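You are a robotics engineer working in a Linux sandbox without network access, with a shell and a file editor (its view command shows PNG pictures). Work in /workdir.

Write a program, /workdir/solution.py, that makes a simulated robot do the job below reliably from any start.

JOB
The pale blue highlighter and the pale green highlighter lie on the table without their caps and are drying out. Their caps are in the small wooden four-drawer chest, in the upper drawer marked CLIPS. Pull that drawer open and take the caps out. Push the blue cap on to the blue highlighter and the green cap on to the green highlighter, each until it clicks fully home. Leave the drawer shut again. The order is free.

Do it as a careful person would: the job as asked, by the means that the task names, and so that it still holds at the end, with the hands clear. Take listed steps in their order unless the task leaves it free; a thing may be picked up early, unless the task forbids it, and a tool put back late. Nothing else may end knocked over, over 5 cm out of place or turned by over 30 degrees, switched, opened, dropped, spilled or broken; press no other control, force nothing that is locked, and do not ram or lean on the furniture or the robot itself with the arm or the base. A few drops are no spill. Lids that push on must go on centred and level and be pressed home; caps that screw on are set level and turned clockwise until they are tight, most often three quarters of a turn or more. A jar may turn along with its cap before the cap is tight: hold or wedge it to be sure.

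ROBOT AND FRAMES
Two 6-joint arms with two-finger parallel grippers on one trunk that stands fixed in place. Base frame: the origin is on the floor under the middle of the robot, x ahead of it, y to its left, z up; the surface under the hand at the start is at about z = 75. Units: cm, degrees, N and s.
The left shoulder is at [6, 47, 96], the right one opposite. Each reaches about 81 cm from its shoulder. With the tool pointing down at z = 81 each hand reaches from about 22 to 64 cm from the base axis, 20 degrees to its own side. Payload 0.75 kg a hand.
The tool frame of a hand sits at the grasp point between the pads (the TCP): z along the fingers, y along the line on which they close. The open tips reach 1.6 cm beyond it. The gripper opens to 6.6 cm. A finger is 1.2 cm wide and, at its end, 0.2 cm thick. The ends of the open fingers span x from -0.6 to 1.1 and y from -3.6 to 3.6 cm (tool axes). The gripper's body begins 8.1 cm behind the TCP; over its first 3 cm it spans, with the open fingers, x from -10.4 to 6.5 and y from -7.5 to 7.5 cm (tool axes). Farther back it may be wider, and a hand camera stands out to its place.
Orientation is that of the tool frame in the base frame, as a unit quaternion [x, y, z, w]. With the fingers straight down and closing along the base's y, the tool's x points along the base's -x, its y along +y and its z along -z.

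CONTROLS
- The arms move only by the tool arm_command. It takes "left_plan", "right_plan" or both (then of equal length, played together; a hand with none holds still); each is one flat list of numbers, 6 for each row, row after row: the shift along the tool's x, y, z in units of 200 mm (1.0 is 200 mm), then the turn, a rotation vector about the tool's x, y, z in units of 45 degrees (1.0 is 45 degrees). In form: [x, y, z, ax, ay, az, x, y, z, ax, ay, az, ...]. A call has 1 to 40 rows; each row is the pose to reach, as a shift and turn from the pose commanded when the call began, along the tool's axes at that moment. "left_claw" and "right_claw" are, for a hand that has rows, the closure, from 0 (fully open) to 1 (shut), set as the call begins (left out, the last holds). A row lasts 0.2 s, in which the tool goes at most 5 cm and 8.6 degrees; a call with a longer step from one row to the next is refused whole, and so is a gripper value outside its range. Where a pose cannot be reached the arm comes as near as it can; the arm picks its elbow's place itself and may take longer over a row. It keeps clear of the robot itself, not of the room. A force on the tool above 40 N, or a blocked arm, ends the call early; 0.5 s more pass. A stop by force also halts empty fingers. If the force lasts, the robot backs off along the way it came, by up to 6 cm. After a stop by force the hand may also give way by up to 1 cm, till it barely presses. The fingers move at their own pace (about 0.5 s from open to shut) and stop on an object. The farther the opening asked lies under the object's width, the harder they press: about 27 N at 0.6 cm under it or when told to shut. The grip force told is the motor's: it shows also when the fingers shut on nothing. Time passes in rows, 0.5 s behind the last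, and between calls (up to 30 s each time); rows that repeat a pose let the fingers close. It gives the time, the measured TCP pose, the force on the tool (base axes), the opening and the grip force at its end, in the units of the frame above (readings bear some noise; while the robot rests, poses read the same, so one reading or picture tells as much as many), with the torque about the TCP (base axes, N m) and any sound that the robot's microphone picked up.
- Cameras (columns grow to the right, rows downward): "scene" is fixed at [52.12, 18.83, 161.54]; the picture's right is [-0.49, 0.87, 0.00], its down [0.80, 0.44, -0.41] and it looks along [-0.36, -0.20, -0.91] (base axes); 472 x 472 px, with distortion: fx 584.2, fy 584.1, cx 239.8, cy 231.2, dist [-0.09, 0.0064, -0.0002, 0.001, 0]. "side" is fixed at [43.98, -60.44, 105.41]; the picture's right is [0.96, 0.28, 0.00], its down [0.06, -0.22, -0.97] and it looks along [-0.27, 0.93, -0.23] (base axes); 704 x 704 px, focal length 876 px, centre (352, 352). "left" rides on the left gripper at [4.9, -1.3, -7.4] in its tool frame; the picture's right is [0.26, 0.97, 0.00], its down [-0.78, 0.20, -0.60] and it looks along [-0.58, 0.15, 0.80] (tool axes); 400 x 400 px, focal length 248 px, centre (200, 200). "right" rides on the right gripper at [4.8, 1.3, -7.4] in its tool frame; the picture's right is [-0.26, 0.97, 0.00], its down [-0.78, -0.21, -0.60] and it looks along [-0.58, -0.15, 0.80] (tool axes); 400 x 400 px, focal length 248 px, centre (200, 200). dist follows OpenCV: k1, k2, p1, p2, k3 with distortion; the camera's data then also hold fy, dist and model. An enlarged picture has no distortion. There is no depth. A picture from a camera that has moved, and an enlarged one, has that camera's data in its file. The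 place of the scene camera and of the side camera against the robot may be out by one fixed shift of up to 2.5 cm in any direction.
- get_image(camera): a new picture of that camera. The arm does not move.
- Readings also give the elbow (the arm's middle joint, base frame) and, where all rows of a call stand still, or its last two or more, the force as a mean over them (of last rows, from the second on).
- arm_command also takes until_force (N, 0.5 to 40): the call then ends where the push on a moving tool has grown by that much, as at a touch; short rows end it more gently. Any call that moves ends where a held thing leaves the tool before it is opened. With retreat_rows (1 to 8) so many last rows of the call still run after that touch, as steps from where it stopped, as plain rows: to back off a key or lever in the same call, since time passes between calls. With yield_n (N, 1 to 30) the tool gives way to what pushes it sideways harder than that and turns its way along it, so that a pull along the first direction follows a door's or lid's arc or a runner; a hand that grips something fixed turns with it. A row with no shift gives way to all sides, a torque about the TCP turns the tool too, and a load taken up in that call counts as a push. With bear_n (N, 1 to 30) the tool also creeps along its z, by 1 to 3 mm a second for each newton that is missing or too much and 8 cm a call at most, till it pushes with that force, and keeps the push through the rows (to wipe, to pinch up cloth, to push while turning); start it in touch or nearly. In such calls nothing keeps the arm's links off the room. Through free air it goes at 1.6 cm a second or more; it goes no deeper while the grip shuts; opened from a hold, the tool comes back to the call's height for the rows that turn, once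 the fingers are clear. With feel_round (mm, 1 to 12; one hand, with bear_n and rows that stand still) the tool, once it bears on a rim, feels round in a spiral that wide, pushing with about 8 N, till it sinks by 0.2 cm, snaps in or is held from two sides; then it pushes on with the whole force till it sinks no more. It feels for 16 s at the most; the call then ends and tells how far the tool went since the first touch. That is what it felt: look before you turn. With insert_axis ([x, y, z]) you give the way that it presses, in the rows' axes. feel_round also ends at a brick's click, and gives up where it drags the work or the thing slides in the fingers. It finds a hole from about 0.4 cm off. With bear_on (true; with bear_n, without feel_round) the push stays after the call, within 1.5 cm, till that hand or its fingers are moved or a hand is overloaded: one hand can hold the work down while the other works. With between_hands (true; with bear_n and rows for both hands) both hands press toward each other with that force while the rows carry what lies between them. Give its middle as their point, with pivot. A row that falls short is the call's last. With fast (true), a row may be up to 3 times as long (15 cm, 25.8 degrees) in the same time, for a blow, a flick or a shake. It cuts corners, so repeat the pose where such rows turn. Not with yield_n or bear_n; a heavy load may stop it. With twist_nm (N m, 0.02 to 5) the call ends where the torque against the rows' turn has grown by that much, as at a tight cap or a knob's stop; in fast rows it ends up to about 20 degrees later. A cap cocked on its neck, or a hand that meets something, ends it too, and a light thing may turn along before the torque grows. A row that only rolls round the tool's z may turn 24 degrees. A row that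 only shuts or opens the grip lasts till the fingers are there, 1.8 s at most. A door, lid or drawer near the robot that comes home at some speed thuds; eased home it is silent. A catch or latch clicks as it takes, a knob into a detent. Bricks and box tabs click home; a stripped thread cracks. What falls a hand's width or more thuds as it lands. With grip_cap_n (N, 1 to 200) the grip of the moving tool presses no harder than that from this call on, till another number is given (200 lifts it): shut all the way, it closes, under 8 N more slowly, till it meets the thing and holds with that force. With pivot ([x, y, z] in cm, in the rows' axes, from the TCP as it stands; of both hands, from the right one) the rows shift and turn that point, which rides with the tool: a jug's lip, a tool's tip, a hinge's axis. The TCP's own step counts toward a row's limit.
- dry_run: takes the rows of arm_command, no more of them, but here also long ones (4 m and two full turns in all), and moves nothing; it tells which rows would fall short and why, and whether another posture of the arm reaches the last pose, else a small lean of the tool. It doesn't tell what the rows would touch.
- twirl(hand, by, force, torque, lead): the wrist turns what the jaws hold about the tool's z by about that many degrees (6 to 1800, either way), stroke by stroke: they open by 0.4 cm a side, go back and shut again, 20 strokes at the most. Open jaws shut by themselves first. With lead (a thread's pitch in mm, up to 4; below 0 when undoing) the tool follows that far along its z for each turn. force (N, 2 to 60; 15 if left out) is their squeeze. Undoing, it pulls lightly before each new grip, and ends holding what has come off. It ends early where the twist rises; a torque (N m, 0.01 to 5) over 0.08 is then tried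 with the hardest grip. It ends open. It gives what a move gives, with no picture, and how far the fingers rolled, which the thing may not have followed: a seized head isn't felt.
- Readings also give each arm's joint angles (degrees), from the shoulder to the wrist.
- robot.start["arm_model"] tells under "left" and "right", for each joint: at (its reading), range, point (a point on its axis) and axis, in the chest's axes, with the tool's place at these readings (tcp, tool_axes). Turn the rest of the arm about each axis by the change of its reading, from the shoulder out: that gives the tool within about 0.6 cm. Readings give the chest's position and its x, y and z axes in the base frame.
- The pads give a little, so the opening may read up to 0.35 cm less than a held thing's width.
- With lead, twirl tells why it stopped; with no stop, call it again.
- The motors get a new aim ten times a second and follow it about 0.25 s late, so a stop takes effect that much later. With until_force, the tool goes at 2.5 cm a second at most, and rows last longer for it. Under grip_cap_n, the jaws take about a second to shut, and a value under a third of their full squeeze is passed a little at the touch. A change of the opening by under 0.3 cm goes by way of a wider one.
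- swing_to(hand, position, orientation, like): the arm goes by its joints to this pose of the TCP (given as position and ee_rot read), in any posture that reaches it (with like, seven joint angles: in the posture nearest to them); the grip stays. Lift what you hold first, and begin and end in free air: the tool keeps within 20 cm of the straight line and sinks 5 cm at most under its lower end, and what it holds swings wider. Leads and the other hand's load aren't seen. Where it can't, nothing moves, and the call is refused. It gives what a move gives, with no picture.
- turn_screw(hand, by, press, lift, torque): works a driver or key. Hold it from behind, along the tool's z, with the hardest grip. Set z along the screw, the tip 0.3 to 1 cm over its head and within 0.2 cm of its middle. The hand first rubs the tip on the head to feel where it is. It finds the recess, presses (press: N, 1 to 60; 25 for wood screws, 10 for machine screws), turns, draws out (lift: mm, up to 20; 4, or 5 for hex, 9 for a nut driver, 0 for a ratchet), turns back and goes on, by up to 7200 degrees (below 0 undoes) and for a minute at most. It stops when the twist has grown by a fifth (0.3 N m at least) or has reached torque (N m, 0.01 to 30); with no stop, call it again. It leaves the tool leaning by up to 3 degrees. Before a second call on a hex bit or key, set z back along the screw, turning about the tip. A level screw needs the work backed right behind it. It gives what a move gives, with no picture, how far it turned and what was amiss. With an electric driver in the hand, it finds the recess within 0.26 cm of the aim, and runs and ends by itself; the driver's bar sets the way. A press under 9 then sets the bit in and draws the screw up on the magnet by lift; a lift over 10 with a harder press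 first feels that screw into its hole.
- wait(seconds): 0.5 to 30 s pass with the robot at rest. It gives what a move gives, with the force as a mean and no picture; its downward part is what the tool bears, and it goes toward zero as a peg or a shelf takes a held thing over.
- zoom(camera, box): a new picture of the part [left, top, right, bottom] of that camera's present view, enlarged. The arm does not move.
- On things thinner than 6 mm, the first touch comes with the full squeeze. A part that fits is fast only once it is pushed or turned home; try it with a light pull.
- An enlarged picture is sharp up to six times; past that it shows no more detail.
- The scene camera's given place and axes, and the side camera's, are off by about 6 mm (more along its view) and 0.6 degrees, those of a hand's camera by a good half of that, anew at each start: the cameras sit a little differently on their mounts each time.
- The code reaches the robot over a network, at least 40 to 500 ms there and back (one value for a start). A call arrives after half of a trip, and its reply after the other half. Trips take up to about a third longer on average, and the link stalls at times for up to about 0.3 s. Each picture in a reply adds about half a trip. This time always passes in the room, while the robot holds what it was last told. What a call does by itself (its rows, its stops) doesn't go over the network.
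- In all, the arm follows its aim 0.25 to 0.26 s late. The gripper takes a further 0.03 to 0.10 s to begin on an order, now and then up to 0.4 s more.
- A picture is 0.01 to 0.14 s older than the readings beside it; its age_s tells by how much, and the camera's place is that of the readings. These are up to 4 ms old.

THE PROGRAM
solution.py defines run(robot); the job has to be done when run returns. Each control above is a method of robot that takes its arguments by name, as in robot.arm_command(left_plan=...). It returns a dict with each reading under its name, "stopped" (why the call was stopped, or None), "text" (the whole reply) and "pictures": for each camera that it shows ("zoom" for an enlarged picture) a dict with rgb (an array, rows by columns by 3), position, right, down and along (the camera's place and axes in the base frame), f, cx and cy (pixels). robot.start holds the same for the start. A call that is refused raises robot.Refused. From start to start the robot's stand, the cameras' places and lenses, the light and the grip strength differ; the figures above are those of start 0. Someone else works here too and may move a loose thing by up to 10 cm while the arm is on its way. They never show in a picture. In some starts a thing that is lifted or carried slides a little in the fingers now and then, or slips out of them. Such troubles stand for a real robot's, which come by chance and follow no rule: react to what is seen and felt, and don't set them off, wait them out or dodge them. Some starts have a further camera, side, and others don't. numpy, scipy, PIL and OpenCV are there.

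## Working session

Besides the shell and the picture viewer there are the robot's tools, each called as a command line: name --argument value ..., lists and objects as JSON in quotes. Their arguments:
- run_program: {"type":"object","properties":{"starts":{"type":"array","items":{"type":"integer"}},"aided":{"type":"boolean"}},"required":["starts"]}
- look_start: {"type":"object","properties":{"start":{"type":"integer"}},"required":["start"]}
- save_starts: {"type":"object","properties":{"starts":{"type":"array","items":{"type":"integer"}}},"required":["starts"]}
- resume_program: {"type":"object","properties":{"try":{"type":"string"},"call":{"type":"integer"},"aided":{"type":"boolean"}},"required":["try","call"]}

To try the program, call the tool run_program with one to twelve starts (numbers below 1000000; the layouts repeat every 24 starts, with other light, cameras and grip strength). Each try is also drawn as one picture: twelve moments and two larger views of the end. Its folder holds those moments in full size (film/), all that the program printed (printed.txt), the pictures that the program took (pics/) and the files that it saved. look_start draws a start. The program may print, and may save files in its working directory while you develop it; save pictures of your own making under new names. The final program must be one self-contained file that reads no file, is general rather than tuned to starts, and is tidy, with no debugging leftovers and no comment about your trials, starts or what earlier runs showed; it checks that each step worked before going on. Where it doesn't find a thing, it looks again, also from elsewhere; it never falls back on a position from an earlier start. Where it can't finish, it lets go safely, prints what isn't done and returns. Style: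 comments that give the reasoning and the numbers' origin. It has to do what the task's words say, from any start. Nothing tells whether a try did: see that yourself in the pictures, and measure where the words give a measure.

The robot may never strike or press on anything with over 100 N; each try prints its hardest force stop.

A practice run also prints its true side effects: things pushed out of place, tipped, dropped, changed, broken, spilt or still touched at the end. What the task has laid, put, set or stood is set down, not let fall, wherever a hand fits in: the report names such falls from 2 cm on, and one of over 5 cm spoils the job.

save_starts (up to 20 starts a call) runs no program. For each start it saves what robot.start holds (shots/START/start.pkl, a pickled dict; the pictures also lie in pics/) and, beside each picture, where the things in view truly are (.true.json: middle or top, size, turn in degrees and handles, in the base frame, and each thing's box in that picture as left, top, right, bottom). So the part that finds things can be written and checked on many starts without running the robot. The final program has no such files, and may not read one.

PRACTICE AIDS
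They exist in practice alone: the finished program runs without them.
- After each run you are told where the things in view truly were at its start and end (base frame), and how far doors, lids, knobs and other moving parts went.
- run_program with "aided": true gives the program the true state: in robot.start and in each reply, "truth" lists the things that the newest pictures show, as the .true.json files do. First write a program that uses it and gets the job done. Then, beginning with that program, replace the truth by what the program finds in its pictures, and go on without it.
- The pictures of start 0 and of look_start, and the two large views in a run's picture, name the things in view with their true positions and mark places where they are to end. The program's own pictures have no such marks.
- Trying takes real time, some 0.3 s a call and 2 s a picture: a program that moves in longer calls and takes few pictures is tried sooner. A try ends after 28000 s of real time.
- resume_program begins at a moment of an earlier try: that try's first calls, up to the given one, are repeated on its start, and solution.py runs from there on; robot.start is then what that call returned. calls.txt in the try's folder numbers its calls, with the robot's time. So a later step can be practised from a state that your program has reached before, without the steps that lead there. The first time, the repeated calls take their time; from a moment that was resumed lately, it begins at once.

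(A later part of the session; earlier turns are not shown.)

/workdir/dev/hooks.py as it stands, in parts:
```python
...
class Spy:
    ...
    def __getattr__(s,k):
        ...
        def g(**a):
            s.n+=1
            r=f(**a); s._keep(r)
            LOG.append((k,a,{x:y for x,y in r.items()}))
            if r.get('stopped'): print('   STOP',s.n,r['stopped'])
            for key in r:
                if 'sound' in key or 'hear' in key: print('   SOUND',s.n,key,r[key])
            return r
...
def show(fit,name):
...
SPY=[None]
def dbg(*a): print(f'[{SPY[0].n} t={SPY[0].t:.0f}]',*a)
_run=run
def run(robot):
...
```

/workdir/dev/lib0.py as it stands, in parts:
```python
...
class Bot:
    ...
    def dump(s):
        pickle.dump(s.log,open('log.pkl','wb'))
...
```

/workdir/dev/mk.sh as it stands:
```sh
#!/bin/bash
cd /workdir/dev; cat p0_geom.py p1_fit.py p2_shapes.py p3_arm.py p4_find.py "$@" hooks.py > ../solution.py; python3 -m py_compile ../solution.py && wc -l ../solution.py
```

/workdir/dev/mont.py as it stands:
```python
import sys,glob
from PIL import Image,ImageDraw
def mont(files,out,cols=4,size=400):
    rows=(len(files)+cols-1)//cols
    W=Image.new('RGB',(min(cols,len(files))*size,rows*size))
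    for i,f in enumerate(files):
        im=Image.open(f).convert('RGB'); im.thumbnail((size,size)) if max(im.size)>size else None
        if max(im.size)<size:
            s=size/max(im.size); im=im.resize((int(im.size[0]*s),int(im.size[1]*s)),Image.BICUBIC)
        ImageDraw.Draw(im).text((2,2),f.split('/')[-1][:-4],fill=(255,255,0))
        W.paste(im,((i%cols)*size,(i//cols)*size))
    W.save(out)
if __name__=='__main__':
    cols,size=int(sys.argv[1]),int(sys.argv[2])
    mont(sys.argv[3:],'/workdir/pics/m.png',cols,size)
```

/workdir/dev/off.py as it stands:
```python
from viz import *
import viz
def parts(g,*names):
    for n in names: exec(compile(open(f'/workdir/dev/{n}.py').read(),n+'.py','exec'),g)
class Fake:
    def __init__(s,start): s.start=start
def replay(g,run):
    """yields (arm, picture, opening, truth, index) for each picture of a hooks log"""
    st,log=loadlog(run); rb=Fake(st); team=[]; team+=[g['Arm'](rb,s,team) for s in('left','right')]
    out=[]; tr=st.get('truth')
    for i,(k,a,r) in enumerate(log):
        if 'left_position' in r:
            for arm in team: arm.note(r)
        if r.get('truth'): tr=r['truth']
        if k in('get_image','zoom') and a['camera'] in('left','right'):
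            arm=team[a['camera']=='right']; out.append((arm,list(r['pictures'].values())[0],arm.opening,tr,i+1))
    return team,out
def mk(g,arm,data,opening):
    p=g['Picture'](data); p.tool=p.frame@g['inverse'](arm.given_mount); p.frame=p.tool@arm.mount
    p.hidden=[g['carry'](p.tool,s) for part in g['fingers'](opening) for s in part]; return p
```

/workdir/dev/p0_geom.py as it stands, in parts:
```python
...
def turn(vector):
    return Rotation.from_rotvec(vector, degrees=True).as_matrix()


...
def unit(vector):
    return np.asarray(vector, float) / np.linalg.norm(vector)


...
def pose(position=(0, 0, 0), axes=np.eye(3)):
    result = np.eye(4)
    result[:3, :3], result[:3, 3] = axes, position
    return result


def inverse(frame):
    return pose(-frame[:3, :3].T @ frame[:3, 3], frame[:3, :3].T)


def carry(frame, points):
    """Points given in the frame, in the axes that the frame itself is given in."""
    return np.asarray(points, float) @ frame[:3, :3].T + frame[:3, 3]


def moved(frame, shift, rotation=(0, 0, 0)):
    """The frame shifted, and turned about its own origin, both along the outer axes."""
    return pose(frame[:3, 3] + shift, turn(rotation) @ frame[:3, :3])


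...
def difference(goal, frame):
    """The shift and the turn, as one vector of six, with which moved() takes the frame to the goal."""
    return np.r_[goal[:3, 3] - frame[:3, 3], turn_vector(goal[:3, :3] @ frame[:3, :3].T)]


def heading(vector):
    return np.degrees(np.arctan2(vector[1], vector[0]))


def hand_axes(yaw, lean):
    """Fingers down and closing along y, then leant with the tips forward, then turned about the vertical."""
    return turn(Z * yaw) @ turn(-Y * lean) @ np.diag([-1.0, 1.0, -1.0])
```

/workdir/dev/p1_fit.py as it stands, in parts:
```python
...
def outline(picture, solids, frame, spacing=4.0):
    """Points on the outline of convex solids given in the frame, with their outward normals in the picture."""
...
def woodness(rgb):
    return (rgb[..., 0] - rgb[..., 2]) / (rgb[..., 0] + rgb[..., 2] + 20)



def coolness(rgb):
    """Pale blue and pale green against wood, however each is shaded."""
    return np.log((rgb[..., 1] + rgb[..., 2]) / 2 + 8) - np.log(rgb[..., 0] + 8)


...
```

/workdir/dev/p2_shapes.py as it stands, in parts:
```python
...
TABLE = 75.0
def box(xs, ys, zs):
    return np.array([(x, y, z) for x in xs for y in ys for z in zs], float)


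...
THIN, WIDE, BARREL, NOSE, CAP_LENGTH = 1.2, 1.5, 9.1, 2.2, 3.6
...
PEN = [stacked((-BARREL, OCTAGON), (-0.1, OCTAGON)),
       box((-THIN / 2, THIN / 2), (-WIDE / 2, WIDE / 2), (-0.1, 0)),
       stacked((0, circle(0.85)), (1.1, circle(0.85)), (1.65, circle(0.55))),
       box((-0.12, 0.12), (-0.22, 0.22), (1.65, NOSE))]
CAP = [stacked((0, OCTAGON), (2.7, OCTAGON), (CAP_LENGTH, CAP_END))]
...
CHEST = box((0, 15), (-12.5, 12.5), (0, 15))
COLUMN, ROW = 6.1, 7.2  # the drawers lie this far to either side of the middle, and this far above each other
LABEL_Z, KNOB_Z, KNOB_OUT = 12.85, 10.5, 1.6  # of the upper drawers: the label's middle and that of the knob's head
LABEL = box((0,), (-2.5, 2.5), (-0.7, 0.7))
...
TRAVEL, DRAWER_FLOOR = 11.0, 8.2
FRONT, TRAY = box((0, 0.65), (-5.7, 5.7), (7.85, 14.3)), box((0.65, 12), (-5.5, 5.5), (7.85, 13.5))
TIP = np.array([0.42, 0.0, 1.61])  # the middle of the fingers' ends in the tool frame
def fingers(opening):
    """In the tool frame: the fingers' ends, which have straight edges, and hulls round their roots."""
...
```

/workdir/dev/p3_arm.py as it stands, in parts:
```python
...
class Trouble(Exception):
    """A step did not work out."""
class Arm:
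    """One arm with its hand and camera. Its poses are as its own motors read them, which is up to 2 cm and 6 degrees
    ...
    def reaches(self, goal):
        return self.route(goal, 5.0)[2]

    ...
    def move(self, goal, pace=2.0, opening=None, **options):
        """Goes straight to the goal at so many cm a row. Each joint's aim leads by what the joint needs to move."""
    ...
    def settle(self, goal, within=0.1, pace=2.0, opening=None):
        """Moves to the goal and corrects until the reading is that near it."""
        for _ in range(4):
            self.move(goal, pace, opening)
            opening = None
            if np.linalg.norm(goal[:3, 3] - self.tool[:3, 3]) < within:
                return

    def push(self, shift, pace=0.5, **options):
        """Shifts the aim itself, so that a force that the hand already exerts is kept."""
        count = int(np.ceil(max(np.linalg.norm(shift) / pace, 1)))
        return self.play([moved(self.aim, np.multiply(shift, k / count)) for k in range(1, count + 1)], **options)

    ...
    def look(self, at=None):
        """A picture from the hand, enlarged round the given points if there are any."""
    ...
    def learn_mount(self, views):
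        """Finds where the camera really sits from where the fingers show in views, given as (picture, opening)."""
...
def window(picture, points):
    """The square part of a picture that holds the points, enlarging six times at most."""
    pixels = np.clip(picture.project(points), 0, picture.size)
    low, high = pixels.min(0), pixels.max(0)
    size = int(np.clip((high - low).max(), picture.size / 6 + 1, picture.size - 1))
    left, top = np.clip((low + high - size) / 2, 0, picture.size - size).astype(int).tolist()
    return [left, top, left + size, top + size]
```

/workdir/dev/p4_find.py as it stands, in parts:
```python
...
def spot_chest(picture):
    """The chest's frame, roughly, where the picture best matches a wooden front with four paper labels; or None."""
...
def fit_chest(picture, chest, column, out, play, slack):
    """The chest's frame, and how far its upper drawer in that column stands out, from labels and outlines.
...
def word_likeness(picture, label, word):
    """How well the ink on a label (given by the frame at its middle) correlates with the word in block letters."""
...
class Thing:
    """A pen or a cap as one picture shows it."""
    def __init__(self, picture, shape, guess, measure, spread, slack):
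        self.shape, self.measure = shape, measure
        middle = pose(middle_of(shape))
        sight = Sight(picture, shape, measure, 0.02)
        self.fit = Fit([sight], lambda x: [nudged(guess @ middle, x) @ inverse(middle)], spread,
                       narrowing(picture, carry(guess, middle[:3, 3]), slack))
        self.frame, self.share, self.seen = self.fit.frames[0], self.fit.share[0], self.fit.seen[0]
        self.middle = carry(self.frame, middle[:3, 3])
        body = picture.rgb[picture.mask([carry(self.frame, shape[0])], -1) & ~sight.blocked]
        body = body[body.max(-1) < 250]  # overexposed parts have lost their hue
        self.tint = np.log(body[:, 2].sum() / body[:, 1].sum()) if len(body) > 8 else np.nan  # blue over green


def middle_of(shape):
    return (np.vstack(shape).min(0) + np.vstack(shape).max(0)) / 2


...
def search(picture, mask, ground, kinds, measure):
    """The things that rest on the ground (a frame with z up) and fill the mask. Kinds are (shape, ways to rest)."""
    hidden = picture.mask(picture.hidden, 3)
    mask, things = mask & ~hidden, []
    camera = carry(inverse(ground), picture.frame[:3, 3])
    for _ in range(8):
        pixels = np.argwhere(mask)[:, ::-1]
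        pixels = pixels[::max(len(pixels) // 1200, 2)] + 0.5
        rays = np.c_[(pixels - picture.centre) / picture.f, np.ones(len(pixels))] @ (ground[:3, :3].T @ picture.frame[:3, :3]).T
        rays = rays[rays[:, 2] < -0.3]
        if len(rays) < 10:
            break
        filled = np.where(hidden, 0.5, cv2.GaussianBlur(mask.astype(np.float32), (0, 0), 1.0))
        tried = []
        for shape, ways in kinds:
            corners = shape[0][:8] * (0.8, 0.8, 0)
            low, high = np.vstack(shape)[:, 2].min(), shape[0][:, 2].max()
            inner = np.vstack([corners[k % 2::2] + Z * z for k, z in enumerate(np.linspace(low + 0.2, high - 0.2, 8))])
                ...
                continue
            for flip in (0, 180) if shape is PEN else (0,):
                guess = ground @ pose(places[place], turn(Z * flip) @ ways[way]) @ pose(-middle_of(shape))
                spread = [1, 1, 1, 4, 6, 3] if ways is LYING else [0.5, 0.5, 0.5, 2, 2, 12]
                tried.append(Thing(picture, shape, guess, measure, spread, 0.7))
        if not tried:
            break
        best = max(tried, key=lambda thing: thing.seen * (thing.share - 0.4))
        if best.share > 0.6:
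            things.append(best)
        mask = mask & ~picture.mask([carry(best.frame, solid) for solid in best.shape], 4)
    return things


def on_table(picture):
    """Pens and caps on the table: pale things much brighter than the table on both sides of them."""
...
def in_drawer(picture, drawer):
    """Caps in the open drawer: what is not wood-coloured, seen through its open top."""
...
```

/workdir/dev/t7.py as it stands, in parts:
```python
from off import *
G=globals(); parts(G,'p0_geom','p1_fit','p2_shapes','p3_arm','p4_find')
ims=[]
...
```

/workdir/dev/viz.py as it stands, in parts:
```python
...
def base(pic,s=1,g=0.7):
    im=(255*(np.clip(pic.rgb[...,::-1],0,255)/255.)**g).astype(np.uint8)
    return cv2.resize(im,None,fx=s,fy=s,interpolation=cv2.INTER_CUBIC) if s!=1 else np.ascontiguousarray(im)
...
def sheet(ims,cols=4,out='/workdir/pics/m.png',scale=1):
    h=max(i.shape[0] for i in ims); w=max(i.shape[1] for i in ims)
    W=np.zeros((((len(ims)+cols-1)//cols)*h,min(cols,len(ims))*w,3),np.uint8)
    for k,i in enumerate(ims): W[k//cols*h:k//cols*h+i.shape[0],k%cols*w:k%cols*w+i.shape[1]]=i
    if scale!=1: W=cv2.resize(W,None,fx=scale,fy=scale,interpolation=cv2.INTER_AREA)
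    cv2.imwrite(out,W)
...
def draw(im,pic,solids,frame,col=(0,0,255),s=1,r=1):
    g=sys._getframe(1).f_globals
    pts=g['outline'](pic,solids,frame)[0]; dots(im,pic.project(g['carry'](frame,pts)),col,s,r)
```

View /workdir/pics/m.png

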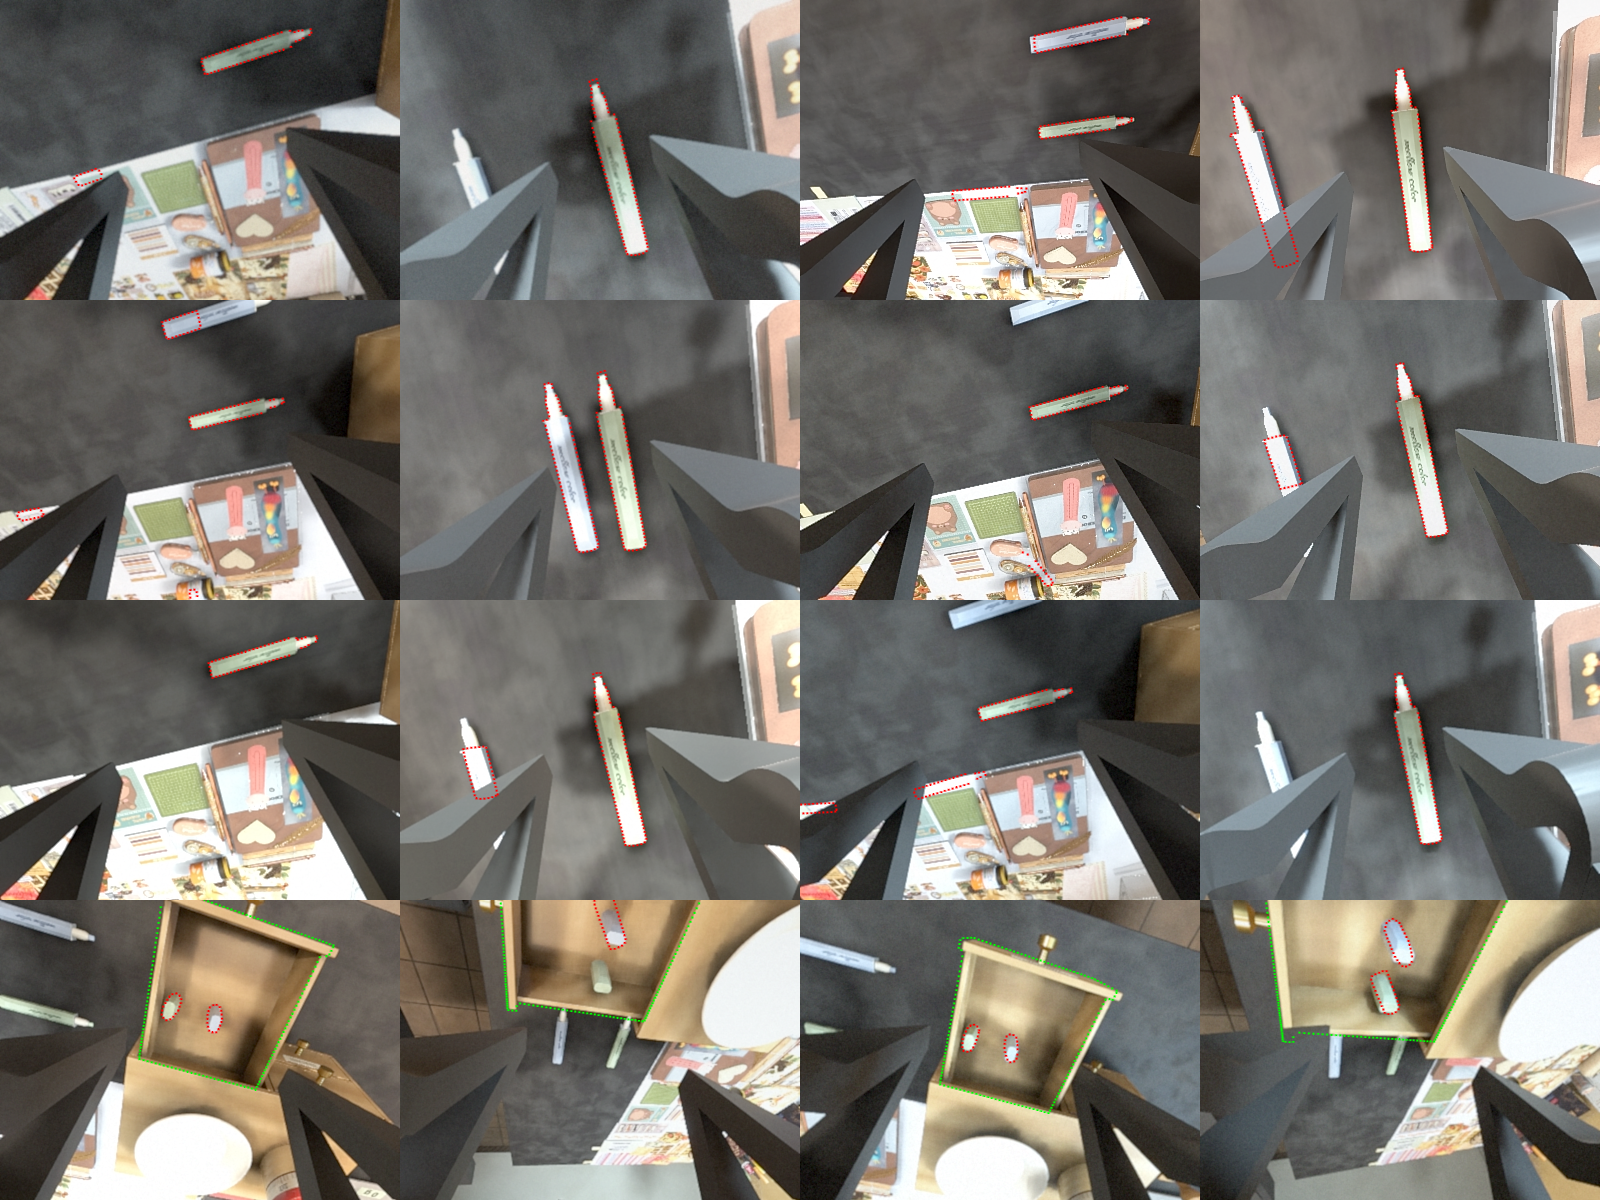

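```bash
cd /workdir; python3 - <<'EOF'
s=open('dev/p4_find.py').read()
s=s.replace("rays = rays[rays[:, 2] < -0.3]","rays = rays[rays[:, 2] < -0.6 * np.linalg.norm(rays, axis=1)]  # a flatter view tells too little")
s=s.replace("        if best.share > 0.6:\n","        if best.share > 0.7 and best.whole:\n")
s=s.replace("        self.middle = carry(self.frame, middle[:3, 3])\n","        self.middle = carry(self.frame, middle[:3, 3])\n        self.whole = self.seen > 0.8 * len(outline(picture, shape, self.frame)[0])\n")
open('dev/p4_find.py','w').write(s)
EOF
cat > dev/p5_plan.py <<'EOF'


# ---------------------------------------------------------------- room for the hands

BODY = box((-10.4, 6.5), (-7.5, 7.5), (-11.1, -8.1))  # the gripper's body, as the robot's data give it
CAMERA = box((3, 7), (-3, 3), (-9.4, -5.6))
WRIST = box((-4.5, 4.5), (-4.5, 4.5), (-26, -11))


def hand_points(opening):
    """Points all over a hand, in the tool frame; close together on the fingers, which go into tight places."""
    points = [box(*np.linspace(part.min(0), part.max(0), count).T) for part, count in ((BODY, 6), (CAMERA, 3), (WRIST, 4))]
    for part in fingers(opening):
        for solid in part:
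            levels = solid.reshape(-1, 4, 3)
            rings = np.concatenate([np.linspace(a, b, 8) for a, b in zip(levels, levels[1:])])
            points += [rings.reshape(-1, 3), (rings[:, 1] + rings[:, 3]) / 2]
    return np.vstack(points)


def room(tools, points, obstacles):
    """The least distance of points that ride with any of these poses from obstacles, given as (frame, box)."""
    points, least = np.vstack([carry(tool, points) for tool in tools]), np.inf
    for frame, solid in obstacles:
        local = carry(inverse(frame), points)
        beyond = np.maximum(solid.min(0) - local, local - solid.max(0))
        least = min(least, (np.linalg.norm(np.maximum(beyond, 0), axis=1) + np.minimum(beyond.max(1), 0)).min())
    return least


def hand_boxes(tool):
    return [(tool, part) for part in (BODY, CAMERA, WRIST, box((-2.2, 2.2), (-3.5, 3.5), (-8.1, -2.5)), box((-1, 1.5), (-2, 2), (-2.5, 1.6)))]


def furniture(chest, column, out):
    """The chest with what stands on it, its drawer, and the robot's own stand."""
    drawer = chest @ pose((-out, column, 0))
    return ([(pose(), box((-50, 16.5), (-100, 100), (0, 87))), (chest, box((-2, 0), (-7, 7), (2.5, 4)))]
            + [(chest, part) for part in (CHEST, box((2, 15), (-12.5, 12.5), (0, 17.5)), box((4.3, 15), (-12.5, 12.5), (0, 21)))]
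            + [(drawer, part) for part in (FRONT, box((-2, 0), (-0.75, 0.75), (9.7, 11.3)), box((0, 12), (-5.5, 5.5), (7.4, 7.6)),
                                           box((0, 12), (-5.5, -5.1), (7.8, 13.5)), box((0, 12), (5.1, 5.5), (7.8, 13.5)))])


def table(height):
    return pose(), box((-100, 200), (-200, 200), (0, height))


def tips_at(point, axes):
    return pose(point - axes @ TIP, axes)


def vantage(arm, target, distance, axes):
    """The pose from which the camera sees the target at that distance, just over the gap between the fingers."""
    camera = arm.mount[:3, 3]
    return pose(target - axes @ (camera + distance * unit(TIP + X - camera)), axes)
EOF
cat > dev/p6_task.py <<'EOF'


# ---------------------------------------------------------------- the job

COLOURS = ("blue", "green")


class Job:
    def __init__(self, robot):
        self.robot, self.team = robot, []
        self.team += [Arm(robot, side, self.team) for side in ("left", "right")]
        self.left, self.right = self.team
        self.chest, self.column, self.out = None, -COLUMN, 0.0
        self.divide = {"left": -0.07, "right": -0.07}  # the tint between green and blue, for each hand's camera
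        self.held = {}  # for each hand that holds something: its shape, and its frame in the tool frame

    # ------------------------------------------------------------ getting about

    def obstacles(self):
        return furniture(self.chest, self.column, self.out) if self.chest is not None else []

    @property
    def drawer(self):
        return self.chest @ pose((-self.out, self.column, 0))

    def travel(self, arm, goal, opening=None):
        """Goes to the goal, over the top if the straight way passes anything more closely than its ends do."""
        points = hand_points(max(arm.opening, opening or 0))
        if arm in self.held:
            points = np.vstack([points, carry(self.held[arm][1], np.vstack(self.held[arm][0]))])
        obstacles = self.obstacles() + [table(TABLE)] + hand_boxes(self.team[arm is self.left].tool)
        needed = min(3.0, room([arm.tool, goal], points, obstacles) - 0.3)
        low = min(arm.tool[2, 3], goal[2, 3])
        for height in low + np.array([0, 4, 8, 12, 16, 20]):
            stops = [arm.tool] + [moved(end, Z * (height - end[2, 3])) if end[2, 3] < height else end for end in (arm.tool, goal)] + [goal]
            path = [moved(a, *np.split(difference(b, a) * share, 2)) for a, b in zip(stops, stops[1:]) for share in np.linspace(0, 1, 9)]
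            if room(path, points, obstacles) > needed:
                break
        for before, stop in zip(stops, stops[1:]):
            if stop is not before or stop is goal:
                if arm.move(stop, 2.5, opening)["stopped"]:
                    raise Trouble(f"the {arm.side} arm was stopped on its way")
                opening = None

    def calibrate(self, arm, places):
        """Learns the camera's place on the hand. The dark fingers need something lighter behind them for that."""
        views = []
        for place in places:
            self.travel(arm, place, 3.0)
            arm.grip(3.0)
            views.append((arm.look(), arm.opening))
            arm.grip(arm.FULL)
            views.append((arm.look(), arm.opening))
            if arm.learn_mount(views):
                return
        raise Trouble(f"the {arm.side} camera does not show its fingers clearly")

    # ------------------------------------------------------------ the drawer

    def see_chest(self, play=0.02, slack=1.2):
        """Updates the chest's place from a new picture, and tells whether it was where it was expected."""
        picture = self.left.look()
        fit, chest, out = fit_chest(picture, self.chest, self.column, self.out, play, slack)
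        match = fit.share @ fit.seen / max(fit.seen.sum(), 1)
        show(fit, "chest"); dbg("chest", difference(chest, pose()), round(out, 2), fit.share, round(match, 2))
        if match > 0.55:
            self.chest, self.out = chest, out
        return picture if match > 0.55 else None

    def square_on(self, lean):
        return hand_axes(heading(self.chest[:3, 0]), lean)

    def find_chest(self):
        for x, y, yaw in ((24, 16, 0), (24, 2, -10), (24, 32, 15), (34, 16, 0), (30, -8, -25)):
            self.travel(self.left, pose((x, y, 105), hand_axes(yaw, 28)), self.left.FULL)
            self.chest = spot_chest(self.left.look())
            if self.chest is None:
                continue
            front = carry(self.chest, (-12.6, -1, 0))
            self.travel(self.left, pose((front[0], front[1], 102), self.square_on(32)))
            self.chest = spot_chest(self.left.look())
            if self.chest is not None and self.see_chest():
                labels = [self.chest @ pose((0, column, LABEL_Z)) for column in (-COLUMN, COLUMN)]
                likeness = [word_likeness(self.left.look(carry(label, LABEL * 1.4)), label, "CLIPS") for label in labels]
                dbg("CLIPS", np.array(likeness))
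                if max(likeness) > max(min(likeness) + 0.1, 0.55):
                    self.column = (-COLUMN, COLUMN)[np.argmax(likeness)]
                    return
        self.chest = None
        raise Trouble("no chest with an upper drawer marked CLIPS was found")

    def slide_drawer(self, goal):
        """Takes the knob, slides the drawer till it is out by so much, and lets go."""
        left = self.left

        def at_knob(back):  # leaning, so that the fingers, which widen toward the hand, stay off the drawer's front
            return self.drawer @ tips_at((-1.25, 0, KNOB_Z - 0.6), hand_axes(0, 30)) @ pose(-Z * back)

        self.travel(left, at_knob(9), 4.5)
        for back in (5, 2, 0):
            if not self.see_chest():
                raise Trouble("the chest is not where it was")
            left.move(at_knob(back), 1.0)
        if self.see_chest(slack=0.5):
            left.settle(at_knob(0), 0.15)
        left.grip(0)
        if not 1.2 < left.opening < 1.7:  # the knob's head is 1.5 across
            left.grip(4.5)
            left.move(at_knob(9))
            raise Trouble("the fingers missed the knob")
        way, begin = -unit(self.chest[:3, 0] * (1, 1, 0)), left.tool
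        left.move(moved(begin, way * (goal - self.out)), 0.6)  # 3 cm a second leaves the caps standing
        left.push(way * (goal - self.out - (left.tool - begin)[:3, 3] @ way), 0.3)
        self.out = float(np.clip(self.out + (left.tool - begin)[:3, 3] @ way, 0, TRAVEL))
        dbg("slid", difference(left.tool, begin), left.force, left.opening)
        left.grip(4.5)
        left.move(left.tool @ pose(-Z * 7))

    # ------------------------------------------------------------ picking up

    def sort(self, arm, things):
        """Names things of one kind by their colours. Two side by side set the divide, whatever the camera's cast."""
        things = sorted((thing for thing in things if np.isfinite(thing.tint)), key=lambda thing: -thing.seen * thing.share ** 4)[:2]
        if len(things) == 2 and abs(things[0].tint - things[1].tint) > 0.08:
            self.divide[arm.side] = (things[0].tint + things[1].tint) / 2
        return {COLOURS[int(thing.tint < self.divide[arm.side])]: thing for thing in reversed(things)}

    def look_in_drawer(self):
        left = self.left
        axes = turn(Z * heading(self.chest[:3, 0])) @ turn(-Y * 10) @ hand_axes(-90, 0)
        self.travel(left, vantage(left, carry(self.drawer, (6, 0, 11)), 22, axes), left.FULL)
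        picture = self.see_chest(slack=2.0)
        if not picture:
            raise Trouble("the open drawer is not where it was")
        picture = left.look(carry(self.drawer, TRAY))
        caps = in_drawer(picture, self.drawer)
        for cap in caps: show(cap.fit, "cap"); dbg("cap", carry(inverse(self.drawer), cap.middle), cap.frame[:3, 2], cap.share, round(cap.tint, 2))
        return self.sort(left, caps)

    def look_for_pen(self, colour):
        right = self.right
        for x, y in ((-0.5, -26), (-8, -26), (6, -26), (-0.5, -38), (-6, -16)):
            self.travel(right, vantage(right, carry(self.chest, (x, y, 0)) * (1, 1, 0) + Z * TABLE, 30, hand_axes(-90, -25)), right.FULL)
            things = on_table(right.look())
            for pen in things: show(pen.fit, "pen"); dbg("table", pen.shape is PEN, pen.middle, pen.frame[:3, 2], round(pen.share, 2), pen.seen, round(pen.tint, 2))
            pens = self.sort(right, [thing for thing in things if thing.shape is PEN and thing.share > 0.82])
            if colour in pens:
                return pens[colour], [thing for thing in things if thing is not pens[colour]]
        raise Trouble(f"the {colour} highlighter was not found")

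    def choose_grip(self, arm, thing, others):
        """The hand's pose in the thing's frame, and the opening, that leave the most room on the way down."""
        upright = abs(thing.frame[2, 2]) > 0.7
        obstacles = self.obstacles() + [(other.frame, np.vstack(other.shape)) for other in others]
        obstacles.append(table(thing.middle[2] - (1.8 if upright else 0.6) - 1))
        # The nib or the mouth goes to the camera's side of the fingers, where it can be seen.
        ahead = pose() if thing.shape is PEN else pose(axes=turn(X * 180))
        along = -2.6 if thing.shape is PEN else 1.8
        options = []
        for spin in (0, 90, 180, 270):
            for lean in (20, 12, 28) if upright else (65, 75, 85):
                for roll in (0, -7, 7, -13, 13, -18, 18):
                    axes = ahead[:3, :3] @ turn(Z * spin) @ turn(-Y * lean) @ turn(X * roll)
                    grip = tips_at(Z * along - (0 if upright else 0.2) * thing.frame[2, :3], axes)
                    tool = thing.frame @ grip
                    if tool[2, 2] > -0.7:
                        continue
                    for opening in (3.4, 2.8, 2.3):
                        free = room([moved(tool, Z * up) for up in (0, 1.5, 3, 6)], hand_points(opening), obstacles)
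                        worth = (min(free, 0.6) + 0.12 * opening - 0.006 * abs(roll) - 0.004 * abs(lean - (20 if upright else 65))
                                 - 0.2 * (spin % 180 > 0) + 0.2 * tool[1, 0] * upright)
                        options.append((worth, free, grip, opening, (spin, lean, roll)))
        for worth, free, grip, opening, what in sorted(options, key=lambda option: -option[0])[:60]:
            if free > 0.05 and arm.reaches(thing.frame @ grip):
                dbg("grip", what, opening, round(free, 2))
                return grip, opening
        raise Trouble("there is no room for the fingers")

    def pick(self, arm, thing, others):
        """Comes down on the thing, looking again at every stage, and lifts it."""
        grip, opening = self.choose_grip(arm, thing, others)
        upright, level = abs(thing.frame[2, 2]) > 0.7, thing.frame
        self.travel(arm, moved(thing.frame @ grip, Z * 9), 4.5)
        for height, slack in ((5, 1.2), (2.5, 0.7), (0, 0.5), (0, 0.4), (0, 0.3), (None, 0.3)):
            picture = arm.look(carry(thing.frame, np.vstack(thing.shape))[:, None] + box(*[(-slack - 0.5, slack + 0.5)] * 3))
            picture.hidden += [carry(other.frame, other.shape[0]) + thing.middle - carry(level, middle_of(thing.shape)) for other in others]
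            guess = pose(thing.middle, (level if upright else thing.frame)[:3, :3]) @ pose(-middle_of(thing.shape))
            thing = Thing(picture, thing.shape, guess, thing.measure, [1, 1, 1, 2, 2, 3] if upright else [1, 1, 1, 3, 3, 0.1], slack)
            miss = difference(thing.frame @ grip, arm.tool)
            show(thing.fit, "pick"); dbg("pick", height, thing.middle, round(thing.share, 2), thing.seen, miss)
            if thing.share < 0.6:
                arm.move(moved(arm.tool, Z * 6))
                raise Trouble("it is no longer where it was seen")
            if height is None or np.linalg.norm(miss[:3]) < 0.22:
                break
            arm.move(moved(thing.frame @ grip, Z * height), 1.0, opening if height <= 5 else None)
        self.held[arm] = thing.shape, inverse(arm.tool) @ thing.frame
        arm.grip(0)
        dbg("shut", arm.opening)
        if not 1.0 < arm.opening < 1.75:
            del self.held[arm]
            arm.grip(opening)
            arm.move(moved(arm.tool, Z * 9))
            raise Trouble("the fingers missed it")
        arm.move(moved(arm.tool, Z * 8), 1.0)

    # ------------------------------------------------------------ putting the cap on

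    def plan_meeting(self):
        """The pen's frame for the meeting, and the cap's turn about it: low over the table, clear and within reach."""
        (_, pen), (_, cap) = self.held[self.right], self.held[self.left]
        obstacles, points = self.obstacles() + [table(TABLE)], hand_points(WIDE)
        for height in (12, 15, 19, 24):
            for rise in (45, 55, 35, 65, 25, 75):
                for aside in (-24, -28, -20):
                    for spin, twist in ((90, 0), (90, 180), (270, 0), (270, 180)):
                        place = carry(self.chest, (-1, aside, 0)) * (1, 1, 0) + Z * (TABLE + height)
                        frame = pose(place, turn(X * (rise - 90)) @ turn(Z * spin))
                        right = frame @ inverse(pen)
                        lefts = [frame @ pose(Z * gap, turn(Z * twist)) @ inverse(cap) for gap in (0, 7)]
                        if (right[2, 0] > 0 and lefts[0][2, 0] < 0.3 and room([right] + lefts, points, obstacles) > 3
                                and room(lefts, points, hand_boxes(right)) > 1
                                and self.right.reaches(right) and all(map(self.left.reaches, lefts))):
                            dbg("meet", place, rise, spin, twist)
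                            return frame, turn(Z * twist)
        raise Trouble("the hands cannot bring cap and pen together")

    def prepare(self):
        self.calibrate(self.right, [pose((x, y, 101), hand_axes(0, lean)) for x, y, lean in ((38, -20, 12), (42, -28, 30), (34, -12, 45))])
        self.calibrate(self.left, [pose((x, y, 105), hand_axes(0, lean)) for x, y, lean in ((24, 16, 28), (30, 24, 40), (26, 6, 15))])
EOF
sed -i 's/pixels = np.clip(picture.project(points), 0, picture.size)/pixels = np.clip(picture.project(np.reshape(points, (-1, 3))), 0, picture.size)/' dev/p3_arm.py
cat > dev/e8.py <<'EOF'


def run(robot):
    j=Job(robot); L,R=j.team
    j.prepare(); j.find_chest(); j.slide_drawer(TRAVEL)
    caps=j.look_in_drawer()
    j.pick(L,caps['blue'],[caps['green']])
    L.look(); L.look(carry(L.tool@j.held[L][1],CAP[0]*1.5-(0,0,.9)))
    for k in range(3):
        try: j.pick(R,*j.look_for_pen('blue')); break
        except Trouble as e: dbg(e)
    R.look()
    F,tw=j.plan_meeting()
    j.travel(R,F@inverse(j.held[R][1])); j.travel(L,F@pose(Z*7,tw)@inverse(j.held[L][1]))
    for gap in (7,4.5):
        L.move(F@pose(Z*gap,tw)@inverse(j.held[L][1]))
        for a in (L,R): a.look(); a.look(carry(F,box((-2,2),(-2,2),(-3,gap+3.6))))
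        dbg([(t['name'],t['centre'],t['yaw'],t['tilt']) for t in TRUTH['now'] if 'highl' in t['name']])
    robot.get_image(camera='side')
    pickle.dump((j.held[L][1],j.held[R][1],L.mount,R.mount,j.chest,j.out,F,tw),open('state.pkl','wb'))
EOF
dev/mk.sh p5_plan.py p6_task.py e8.py
```

```text
992 ../solution.py
```

run_program --starts '[1,2]' --aided true

```text
start 1: the program crashed; ended at 47 s after 40 calls; force stops 0; side effects: none; picture: runs/012_start1/film.png
truly, at the start (base frame, cm): clips drawer middle [39.8, 10.6, 85.0], slid to 0.03 (shut 0.0, open 11.0); highlighter middle [28.0, -9.4, 75.6], turned -90.0 degrees; highlighter middle [38.0, -9.4, 75.6], turned -90.0 degrees; dial middle [41.0, 22.2, 94.8], turned to 0.0 degrees (shut 0.0, open 355.0); timer middle [41.0, 22.2, 91.7], turned -90.0 degrees; tapes drawer middle [39.8, 22.8, 85.0], slid to 0.04 (shut 0.0, open 11.0); trinket dish middle [41.0, 11.7, 91.2], turned -90.0 degrees; desk chest middle [41.0, 16.7, 82.5], turned -90.0 degrees; erasers drawer middle [39.8, 22.8, 77.8], slid to 0.0 (shut 0.0, open 11.0); badges drawer middle [39.8, 10.6, 77.8], slid to 0.0 (shut 0.0, open 11.0); tape dispenser middle [61.0, 16.5, 78.6], turned -4.0 degrees; zebra bookmark middle [53.3, -12.2, 76.5], turned -90.0 degrees; rubber stamp middle [50.0, 49.0, 78.9], turned -90.0 degrees; bird bookmark middle [55.2, -6.6, 76.5], turned -90.0 degrees; wrapped craft mat middle [53.1, -23.9, 75.1], turned -91.0 degrees; wrapped notebook middle [57.4, -10.1, 75.8], turned -90.0 degrees
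truly, at the end (base frame, cm): clips drawer middle [28.7, 10.2, 85.0], slid to 10.96 (shut 0.0, open 11.0); highlighter middle [28.0, -9.4, 75.6], turned -90.0 degrees; highlighter middle [38.0, -9.4, 75.6], turned -90.0 degrees; highlighter cap middle [29.9, 10.1, 85.0], turned -89.0 degrees; highlighter cap middle [30.0, 6.1, 85.0], turned -89.0 degrees; trinket dish middle [40.8, 11.6, 91.2], turned -89.0 degrees; dial middle [40.6, 22.0, 94.8], turned to 0.0 degrees (shut 0.0, open 355.0); timer middle [40.6, 22.0, 91.7], turned -89.0 degrees; tapes drawer middle [39.4, 22.6, 85.0], slid to 0.03 (shut 0.0, open 11.0); desk chest middle [40.7, 16.5, 82.5], turned -89.0 degrees; badges drawer middle [39.7, 10.4, 77.8], slid to 0.03 (shut 0.0, open 11.0); erasers drawer middle [39.4, 22.6, 77.8], slid to 0.0 (shut 0.0, open 11.0); zebra bookmark middle [53.3, -12.2, 76.5], turned -90.0 degrees; wrapped craft mat middle [53.1, -23.9, 75.1], turned -91.0 degrees; glitter pen middle [56.8, -19.2, 75.6], turned 180.0 degrees; bear sticky note pack middle [52.6, -33.0, 75.2], turned -90.0 degrees
truly, parts that move: clips drawer slides from 0 (shut) to 110 (open) mm: 0.3 at the start, -0 to 110 on the way, 109.6 at the end; dial turns from 0 (shut) to 355 (open) degrees: 0 at the start, 0 to 0 on the way, 0 at the end; tapes drawer slides from 0 (shut) to 110 (open) mm: 0.4 at the start, 0.3 to 0.4 on the way, 0.3 at the end; erasers drawer slides from 0 (shut) to 110 (open) mm: 0 at the start, 0 to 0 on the way, 0 at the end; badges drawer slides from 0 (shut) to 110 (open) mm: 0 at the start, 0 to 0.3 on the way, 0.3 at the end
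[19 t=20] chest [31.96 18.98 72.79 -0.78  4.11  4.06] 0.0 [1.   0.96 0.84 0.96 0.83] 0.93
[21 t=20] CLIPS [0.75 0.49]
[24 t=24] chest [32.4  18.13 73.54 -1.92  3.59  4.88] -0.0 [0.85 0.93 0.97 0.89 0.82] 0.91
[26 t=26] chest [32.71 18.08 73.68 -1.85  3.22  5.42] -0.0 [0.98 0.88 0.86 0.75 0.78] 0.87
[28 t=28] chest [32.95 18.09 73.81 -1.82  3.18  5.81] -0.0 [0.55 0.92 1.   1.   0.86] 0.84
[30 t=29] chest [33.06 18.03 73.91 -1.7   2.91  5.92] -0.0 [0.55 0.93 1.   0.   0.95] 0.84
[34 t=38] slid [-10.97  -0.69  -0.09   0.66  -0.2    0.75] [ 4.4 -6.8 -2.8] 1.22
[39 t=46] chest [31.48 16.65 73.56 -3.22  4.58  4.48] 10.98 [0.38 0.52 0.8  0.   0.88 0.72] 0.59
Traceback (most recent call last):
  File "solution.py", line 991, in run
    try: _run(SPY[0])
         ~~~~^^^^^^^^
  File "solution.py", line 926, in run
    j.pick(L,caps['blue'],[caps['green']])
             ~~~~^^^^^^^^
KeyError: 'blue'

start 2: the program crashed; ended at 54 s after 40 calls; force stops 0; side effects: none; picture: runs/012_start2/film.png
truly, at the start (base frame, cm): clips drawer middle [49.7, 10.7, 85.0], slid to 0.03 (shut 0.0, open 11.0); highlighter middle [38.0, -9.3, 75.6], turned -90.0 degrees; highlighter middle [48.0, -9.3, 75.6], turned -90.0 degrees; dial middle [51.0, 22.2, 94.8], turned to 0.0 degrees (shut 0.0, open 355.0); timer middle [51.0, 22.2, 91.7], turned -90.0 degrees; trinket dish middle [51.0, 11.8, 91.2], turned -90.0 degrees; tapes drawer middle [49.7, 22.9, 85.0], slid to 0.04 (shut 0.0, open 11.0); desk chest middle [51.0, 16.7, 82.5], turned -90.0 degrees; erasers drawer middle [49.8, 22.8, 77.8], slid to 0.0 (shut 0.0, open 11.0); badges drawer middle [49.8, 10.6, 77.8], slid to 0.0 (shut 0.0, open 11.0); zebra bookmark middle [63.3, -12.1, 76.5], turned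 -90.0 degrees; wrapped craft mat middle [63.1, -23.9, 75.1], turned -91.0 degrees; bird bookmark middle [65.2, -6.5, 76.5], turned -90.0 degrees; glitter pen middle [66.8, -19.2, 75.6], turned 180.0 degrees; wrapped notebook middle [67.4, -10.1, 75.8], turned -90.0 degrees; bear sticky note pack middle [62.6, -33.0, 75.2], turned -90.0 degrees
truly, at the end (base frame, cm): clips drawer middle [38.7, 10.8, 85.0], slid to 11.0 (shut 0.0, open 11.0); highlighter middle [38.0, -9.3, 75.6], turned -90.0 degrees; highlighter middle [48.0, -9.3, 75.6], turned -90.0 degrees; highlighter cap middle [39.9, 10.6, 85.0], turned -90.0 degrees; highlighter cap middle [39.9, 6.6, 85.0], turned -90.0 degrees; trinket dish middle [50.9, 11.8, 91.2], turned -90.0 degrees; dial middle [51.0, 22.3, 94.8], turned to 0.0 degrees (shut 0.0, open 355.0); timer middle [51.0, 22.3, 91.7], turned -90.0 degrees; tapes drawer middle [49.8, 22.9, 85.0], slid to 0.04 (shut 0.0, open 11.0); desk chest middle [50.9, 16.8, 82.5], turned -90.0 degrees; badges drawer middle [49.7, 10.7, 77.8], slid to 0.0 (shut 0.0, open 11.0); erasers drawer middle [49.8, 22.9, 77.8], slid to 0.0 (shut 0.0, open 11.0); wrapped craft mat middle [63.1, -23.9, 75.1], turned -91.0 degrees; zebra bookmark middle [63.3, -12.1, 76.5], turned -90.0 degrees; bear sticky note pack middle [62.6, -33.0, 75.2], turned -90.0 degrees; glitter pen middle [66.8, -19.2, 75.6], turned 180.0 degrees
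truly, parts that move: clips drawer slides from 0 (shut) to 110 (open) mm: 0.3 at the start, 0.1 to 110 on the way, 110 at the end; dial turns from 0 (shut) to 355 (open) degrees: 0 at the start, 0 to 0 on the way, 0 at the end; tapes drawer slides from 0 (shut) to 110 (open) mm: 0.4 at the start, 0.4 to 0.4 on the way, 0.4 at the end; erasers drawer slides from 0 (shut) to 110 (open) mm: 0 at the start, 0 to 0 on the way, 0 at the end; badges drawer slides from 0 (shut) to 110 (open) mm: 0 at the start, 0 to 0 on the way, 0 at the end
[19 t=23] chest [44.01 17.57 75.42  1.87 -1.15 -0.82] 0.0 [1.   0.95 0.97 1.   1.  ] 0.97
[21 t=23] CLIPS [0.74 0.49]
[24 t=28] chest [43.99 17.3  75.4   1.81 -1.03 -1.14] 0.0 [1.  0.9 1.  1.  1. ] 0.96
[26 t=31] chest [44.04 17.19 75.31  1.59 -1.05 -1.36] 0.0 [1.   0.88 0.98 0.95 0.97] 0.94
[28 t=33] chest [43.97 17.16 75.3   1.81 -0.93 -1.42] 0.01 [1.  0.9 1.  0.  1. ] 0.96
[30 t=35] chest [43.95 17.14 75.28  1.85 -0.93 -1.39] 0.01 [1.   0.92 1.   0.   1.  ] 0.97
[34 t=44] slid [-10.93   0.08   0.04   0.06  -0.61  -0.23] [  7.5 -16.9  -6.3] 1.42
[39 t=54] chest [43.65 17.77 75.32  1.29  0.02 -2.25] 10.94 [0.5  0.81 1.   0.   0.56 0.  ] 0.75
[40 t=54] cap [ 7.56 -0.22 10.03] [-0.01 -0.02  1.  ] 0.8723404255319149 -0.0
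Traceback (most recent call last):
  File "solution.py", line 991, in run
    try: _run(SPY[0])
         ~~~~^^^^^^^^
  File "solution.py", line 926, in run
    j.pick(L,caps['blue'],[caps['green']])
                           ~~~~^^^^^^^^^
KeyError: 'green'
```

```bash
cd /workdir; python3 - <<'EOF'
s=open('dev/hooks.py').read()
s=s.replace("def dbg(*a): print(f'[{SPY[0].n} t={SPY[0].t:.0f}]',*a)","def dbg(*a):\n    with open('dbg.txt','a') as f: print(f'[{SPY[0].n} t={SPY[0].t:.0f}]',*a,file=f)")
s=s.replace("print('   STOP',s.n,r['stopped'])","dbg('   STOP',r['stopped'])").replace("print('   SOUND',s.n,key,r[key])","dbg('   SOUND',key,r[key])")
s=s.replace("    try: _run(SPY[0])\n","    try: _run(SPY[0])\n    except Exception as e:\n        import traceback; dbg(traceback.format_exc()); print('CRASH',repr(e))\n")
open('dev/hooks.py','w').write(s)
EOF
python3 dev/mont.py 4 400 $(ls runs/012_start1/dbg/* | tail -4) $(ls runs/012_start1/pics/*.png | tail -1) $(ls runs/012_start2/dbg/* | tail -3|head -2) $(ls runs/012_start2/pics/*.png | tail -1)
```

```text
(no output)
```

View /workdir/pics/m.png

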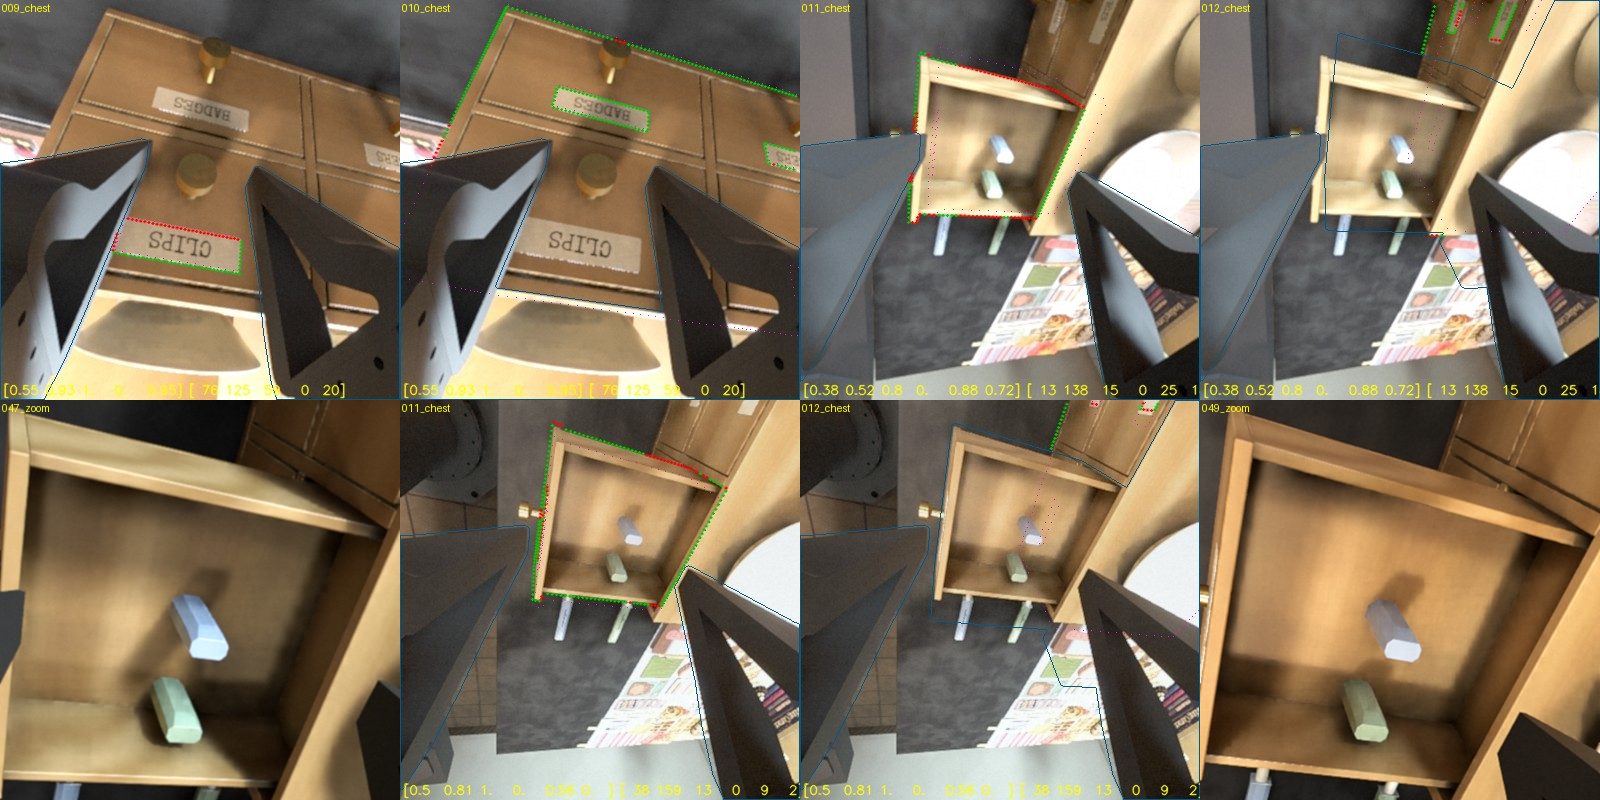

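```bash
cd /workdir; cat > dev/t8.py <<'EOF'
from off import *
G=globals(); parts(G,'p0_geom','p1_fit','p2_shapes','p3_arm','p4_find')
ims=[]
T0=Thing.__init__; ALL=[]
def spy(s,*a): T0(s,*a); ALL.append(s)
Thing.__init__=spy
for s,c0 in ((1,[33.06,18.03,73.91,-1.7,2.91,5.92]),(2,[43.95,17.14,75.28,1.85,-.93,-1.39])):
    team,pics=replay(G,f'012_start{s}')
    arm=team[0]; mine=[q for q in pics if q[0] is arm]
    arm.learn_mount([(mk(G,a,d,o),o) for a,d,o,t,i in mine[:2]])
    ch=moved(pose(),c0[:3],c0[3:])
    p=mk(G,*mine[-2][:3]); f,ch,o2=fit_chest(p,ch,-COLUMN,10.95,.02,2); D=ch@pose((-o2,-COLUMN,0)); print(f.share,difference(ch,pose()))
    im=base(p); draw(im,p,[FRONT,TRAY],D,(0,255,0),r=.6); ims.append(im)
    w=woodness(cv2.GaussianBlur(p.rgb,(0,0),.8)); ims.append(cv2.applyColorMap(np.clip(w*400+60,0,255).astype(np.uint8),cv2.COLORMAP_TURBO))
    p=mk(G,*mine[-1][:3]); ALL.clear(); T=in_drawer(p,D); im=base(p)
    for t in ALL: print(carry(inverse(D),t.middle),t.frame[:3,2],round(t.share,2),t.seen,t.whole,t in T); draw(im,p,t.shape,t.frame,(0,0,255) if abs(t.frame[2,2])<.7 else (0,255,0),r=.6)
    ims.append(im); c=coolness(cv2.GaussianBlur(p.rgb,(0,0),1.2)); ims.append(cv2.applyColorMap(np.clip(c*300+200,0,255).astype(np.uint8),cv2.COLORMAP_TURBO))
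sheet(ims,4)
EOF
cd dev; python3 t8.py
```

```text
[0.38 0.62 1.   0.   0.92 0.74] [31.47 16.6  73.61 -2.72  4.46  4.59]
[ 7.78 -3.79  9.97] [0.1  0.07 0.99] 0.49 47 True False
[ 8.53 -4.93  8.34] [-0.58  0.81  0.09] 0.62 50 True False
[ 7.88 -0.12  9.74] [0.06 0.06 1.  ] 0.65 48 True False
[ 8.56 -0.83  8.62] [-0.64  0.77  0.01] 0.31 58 True False
[0.5  0.81 1.   0.   0.38 0.  ] [43.65 17.78 75.32  1.36  0.07 -2.25]
[ 7.56 -0.22 10.02] [-0.01 -0.02  1.  ] 0.87 47 True True
[ 8.17 -5.06  8.72] [-0.49  0.87  0.06] 0.41 49 True False
[ 7.7  -3.98  9.9 ] [ 0.01 -0.02  1.  ] 0.69 45 True False
[ 8.17 -5.05  8.73] [-0.49  0.87  0.06] 0.43 49 True False
```

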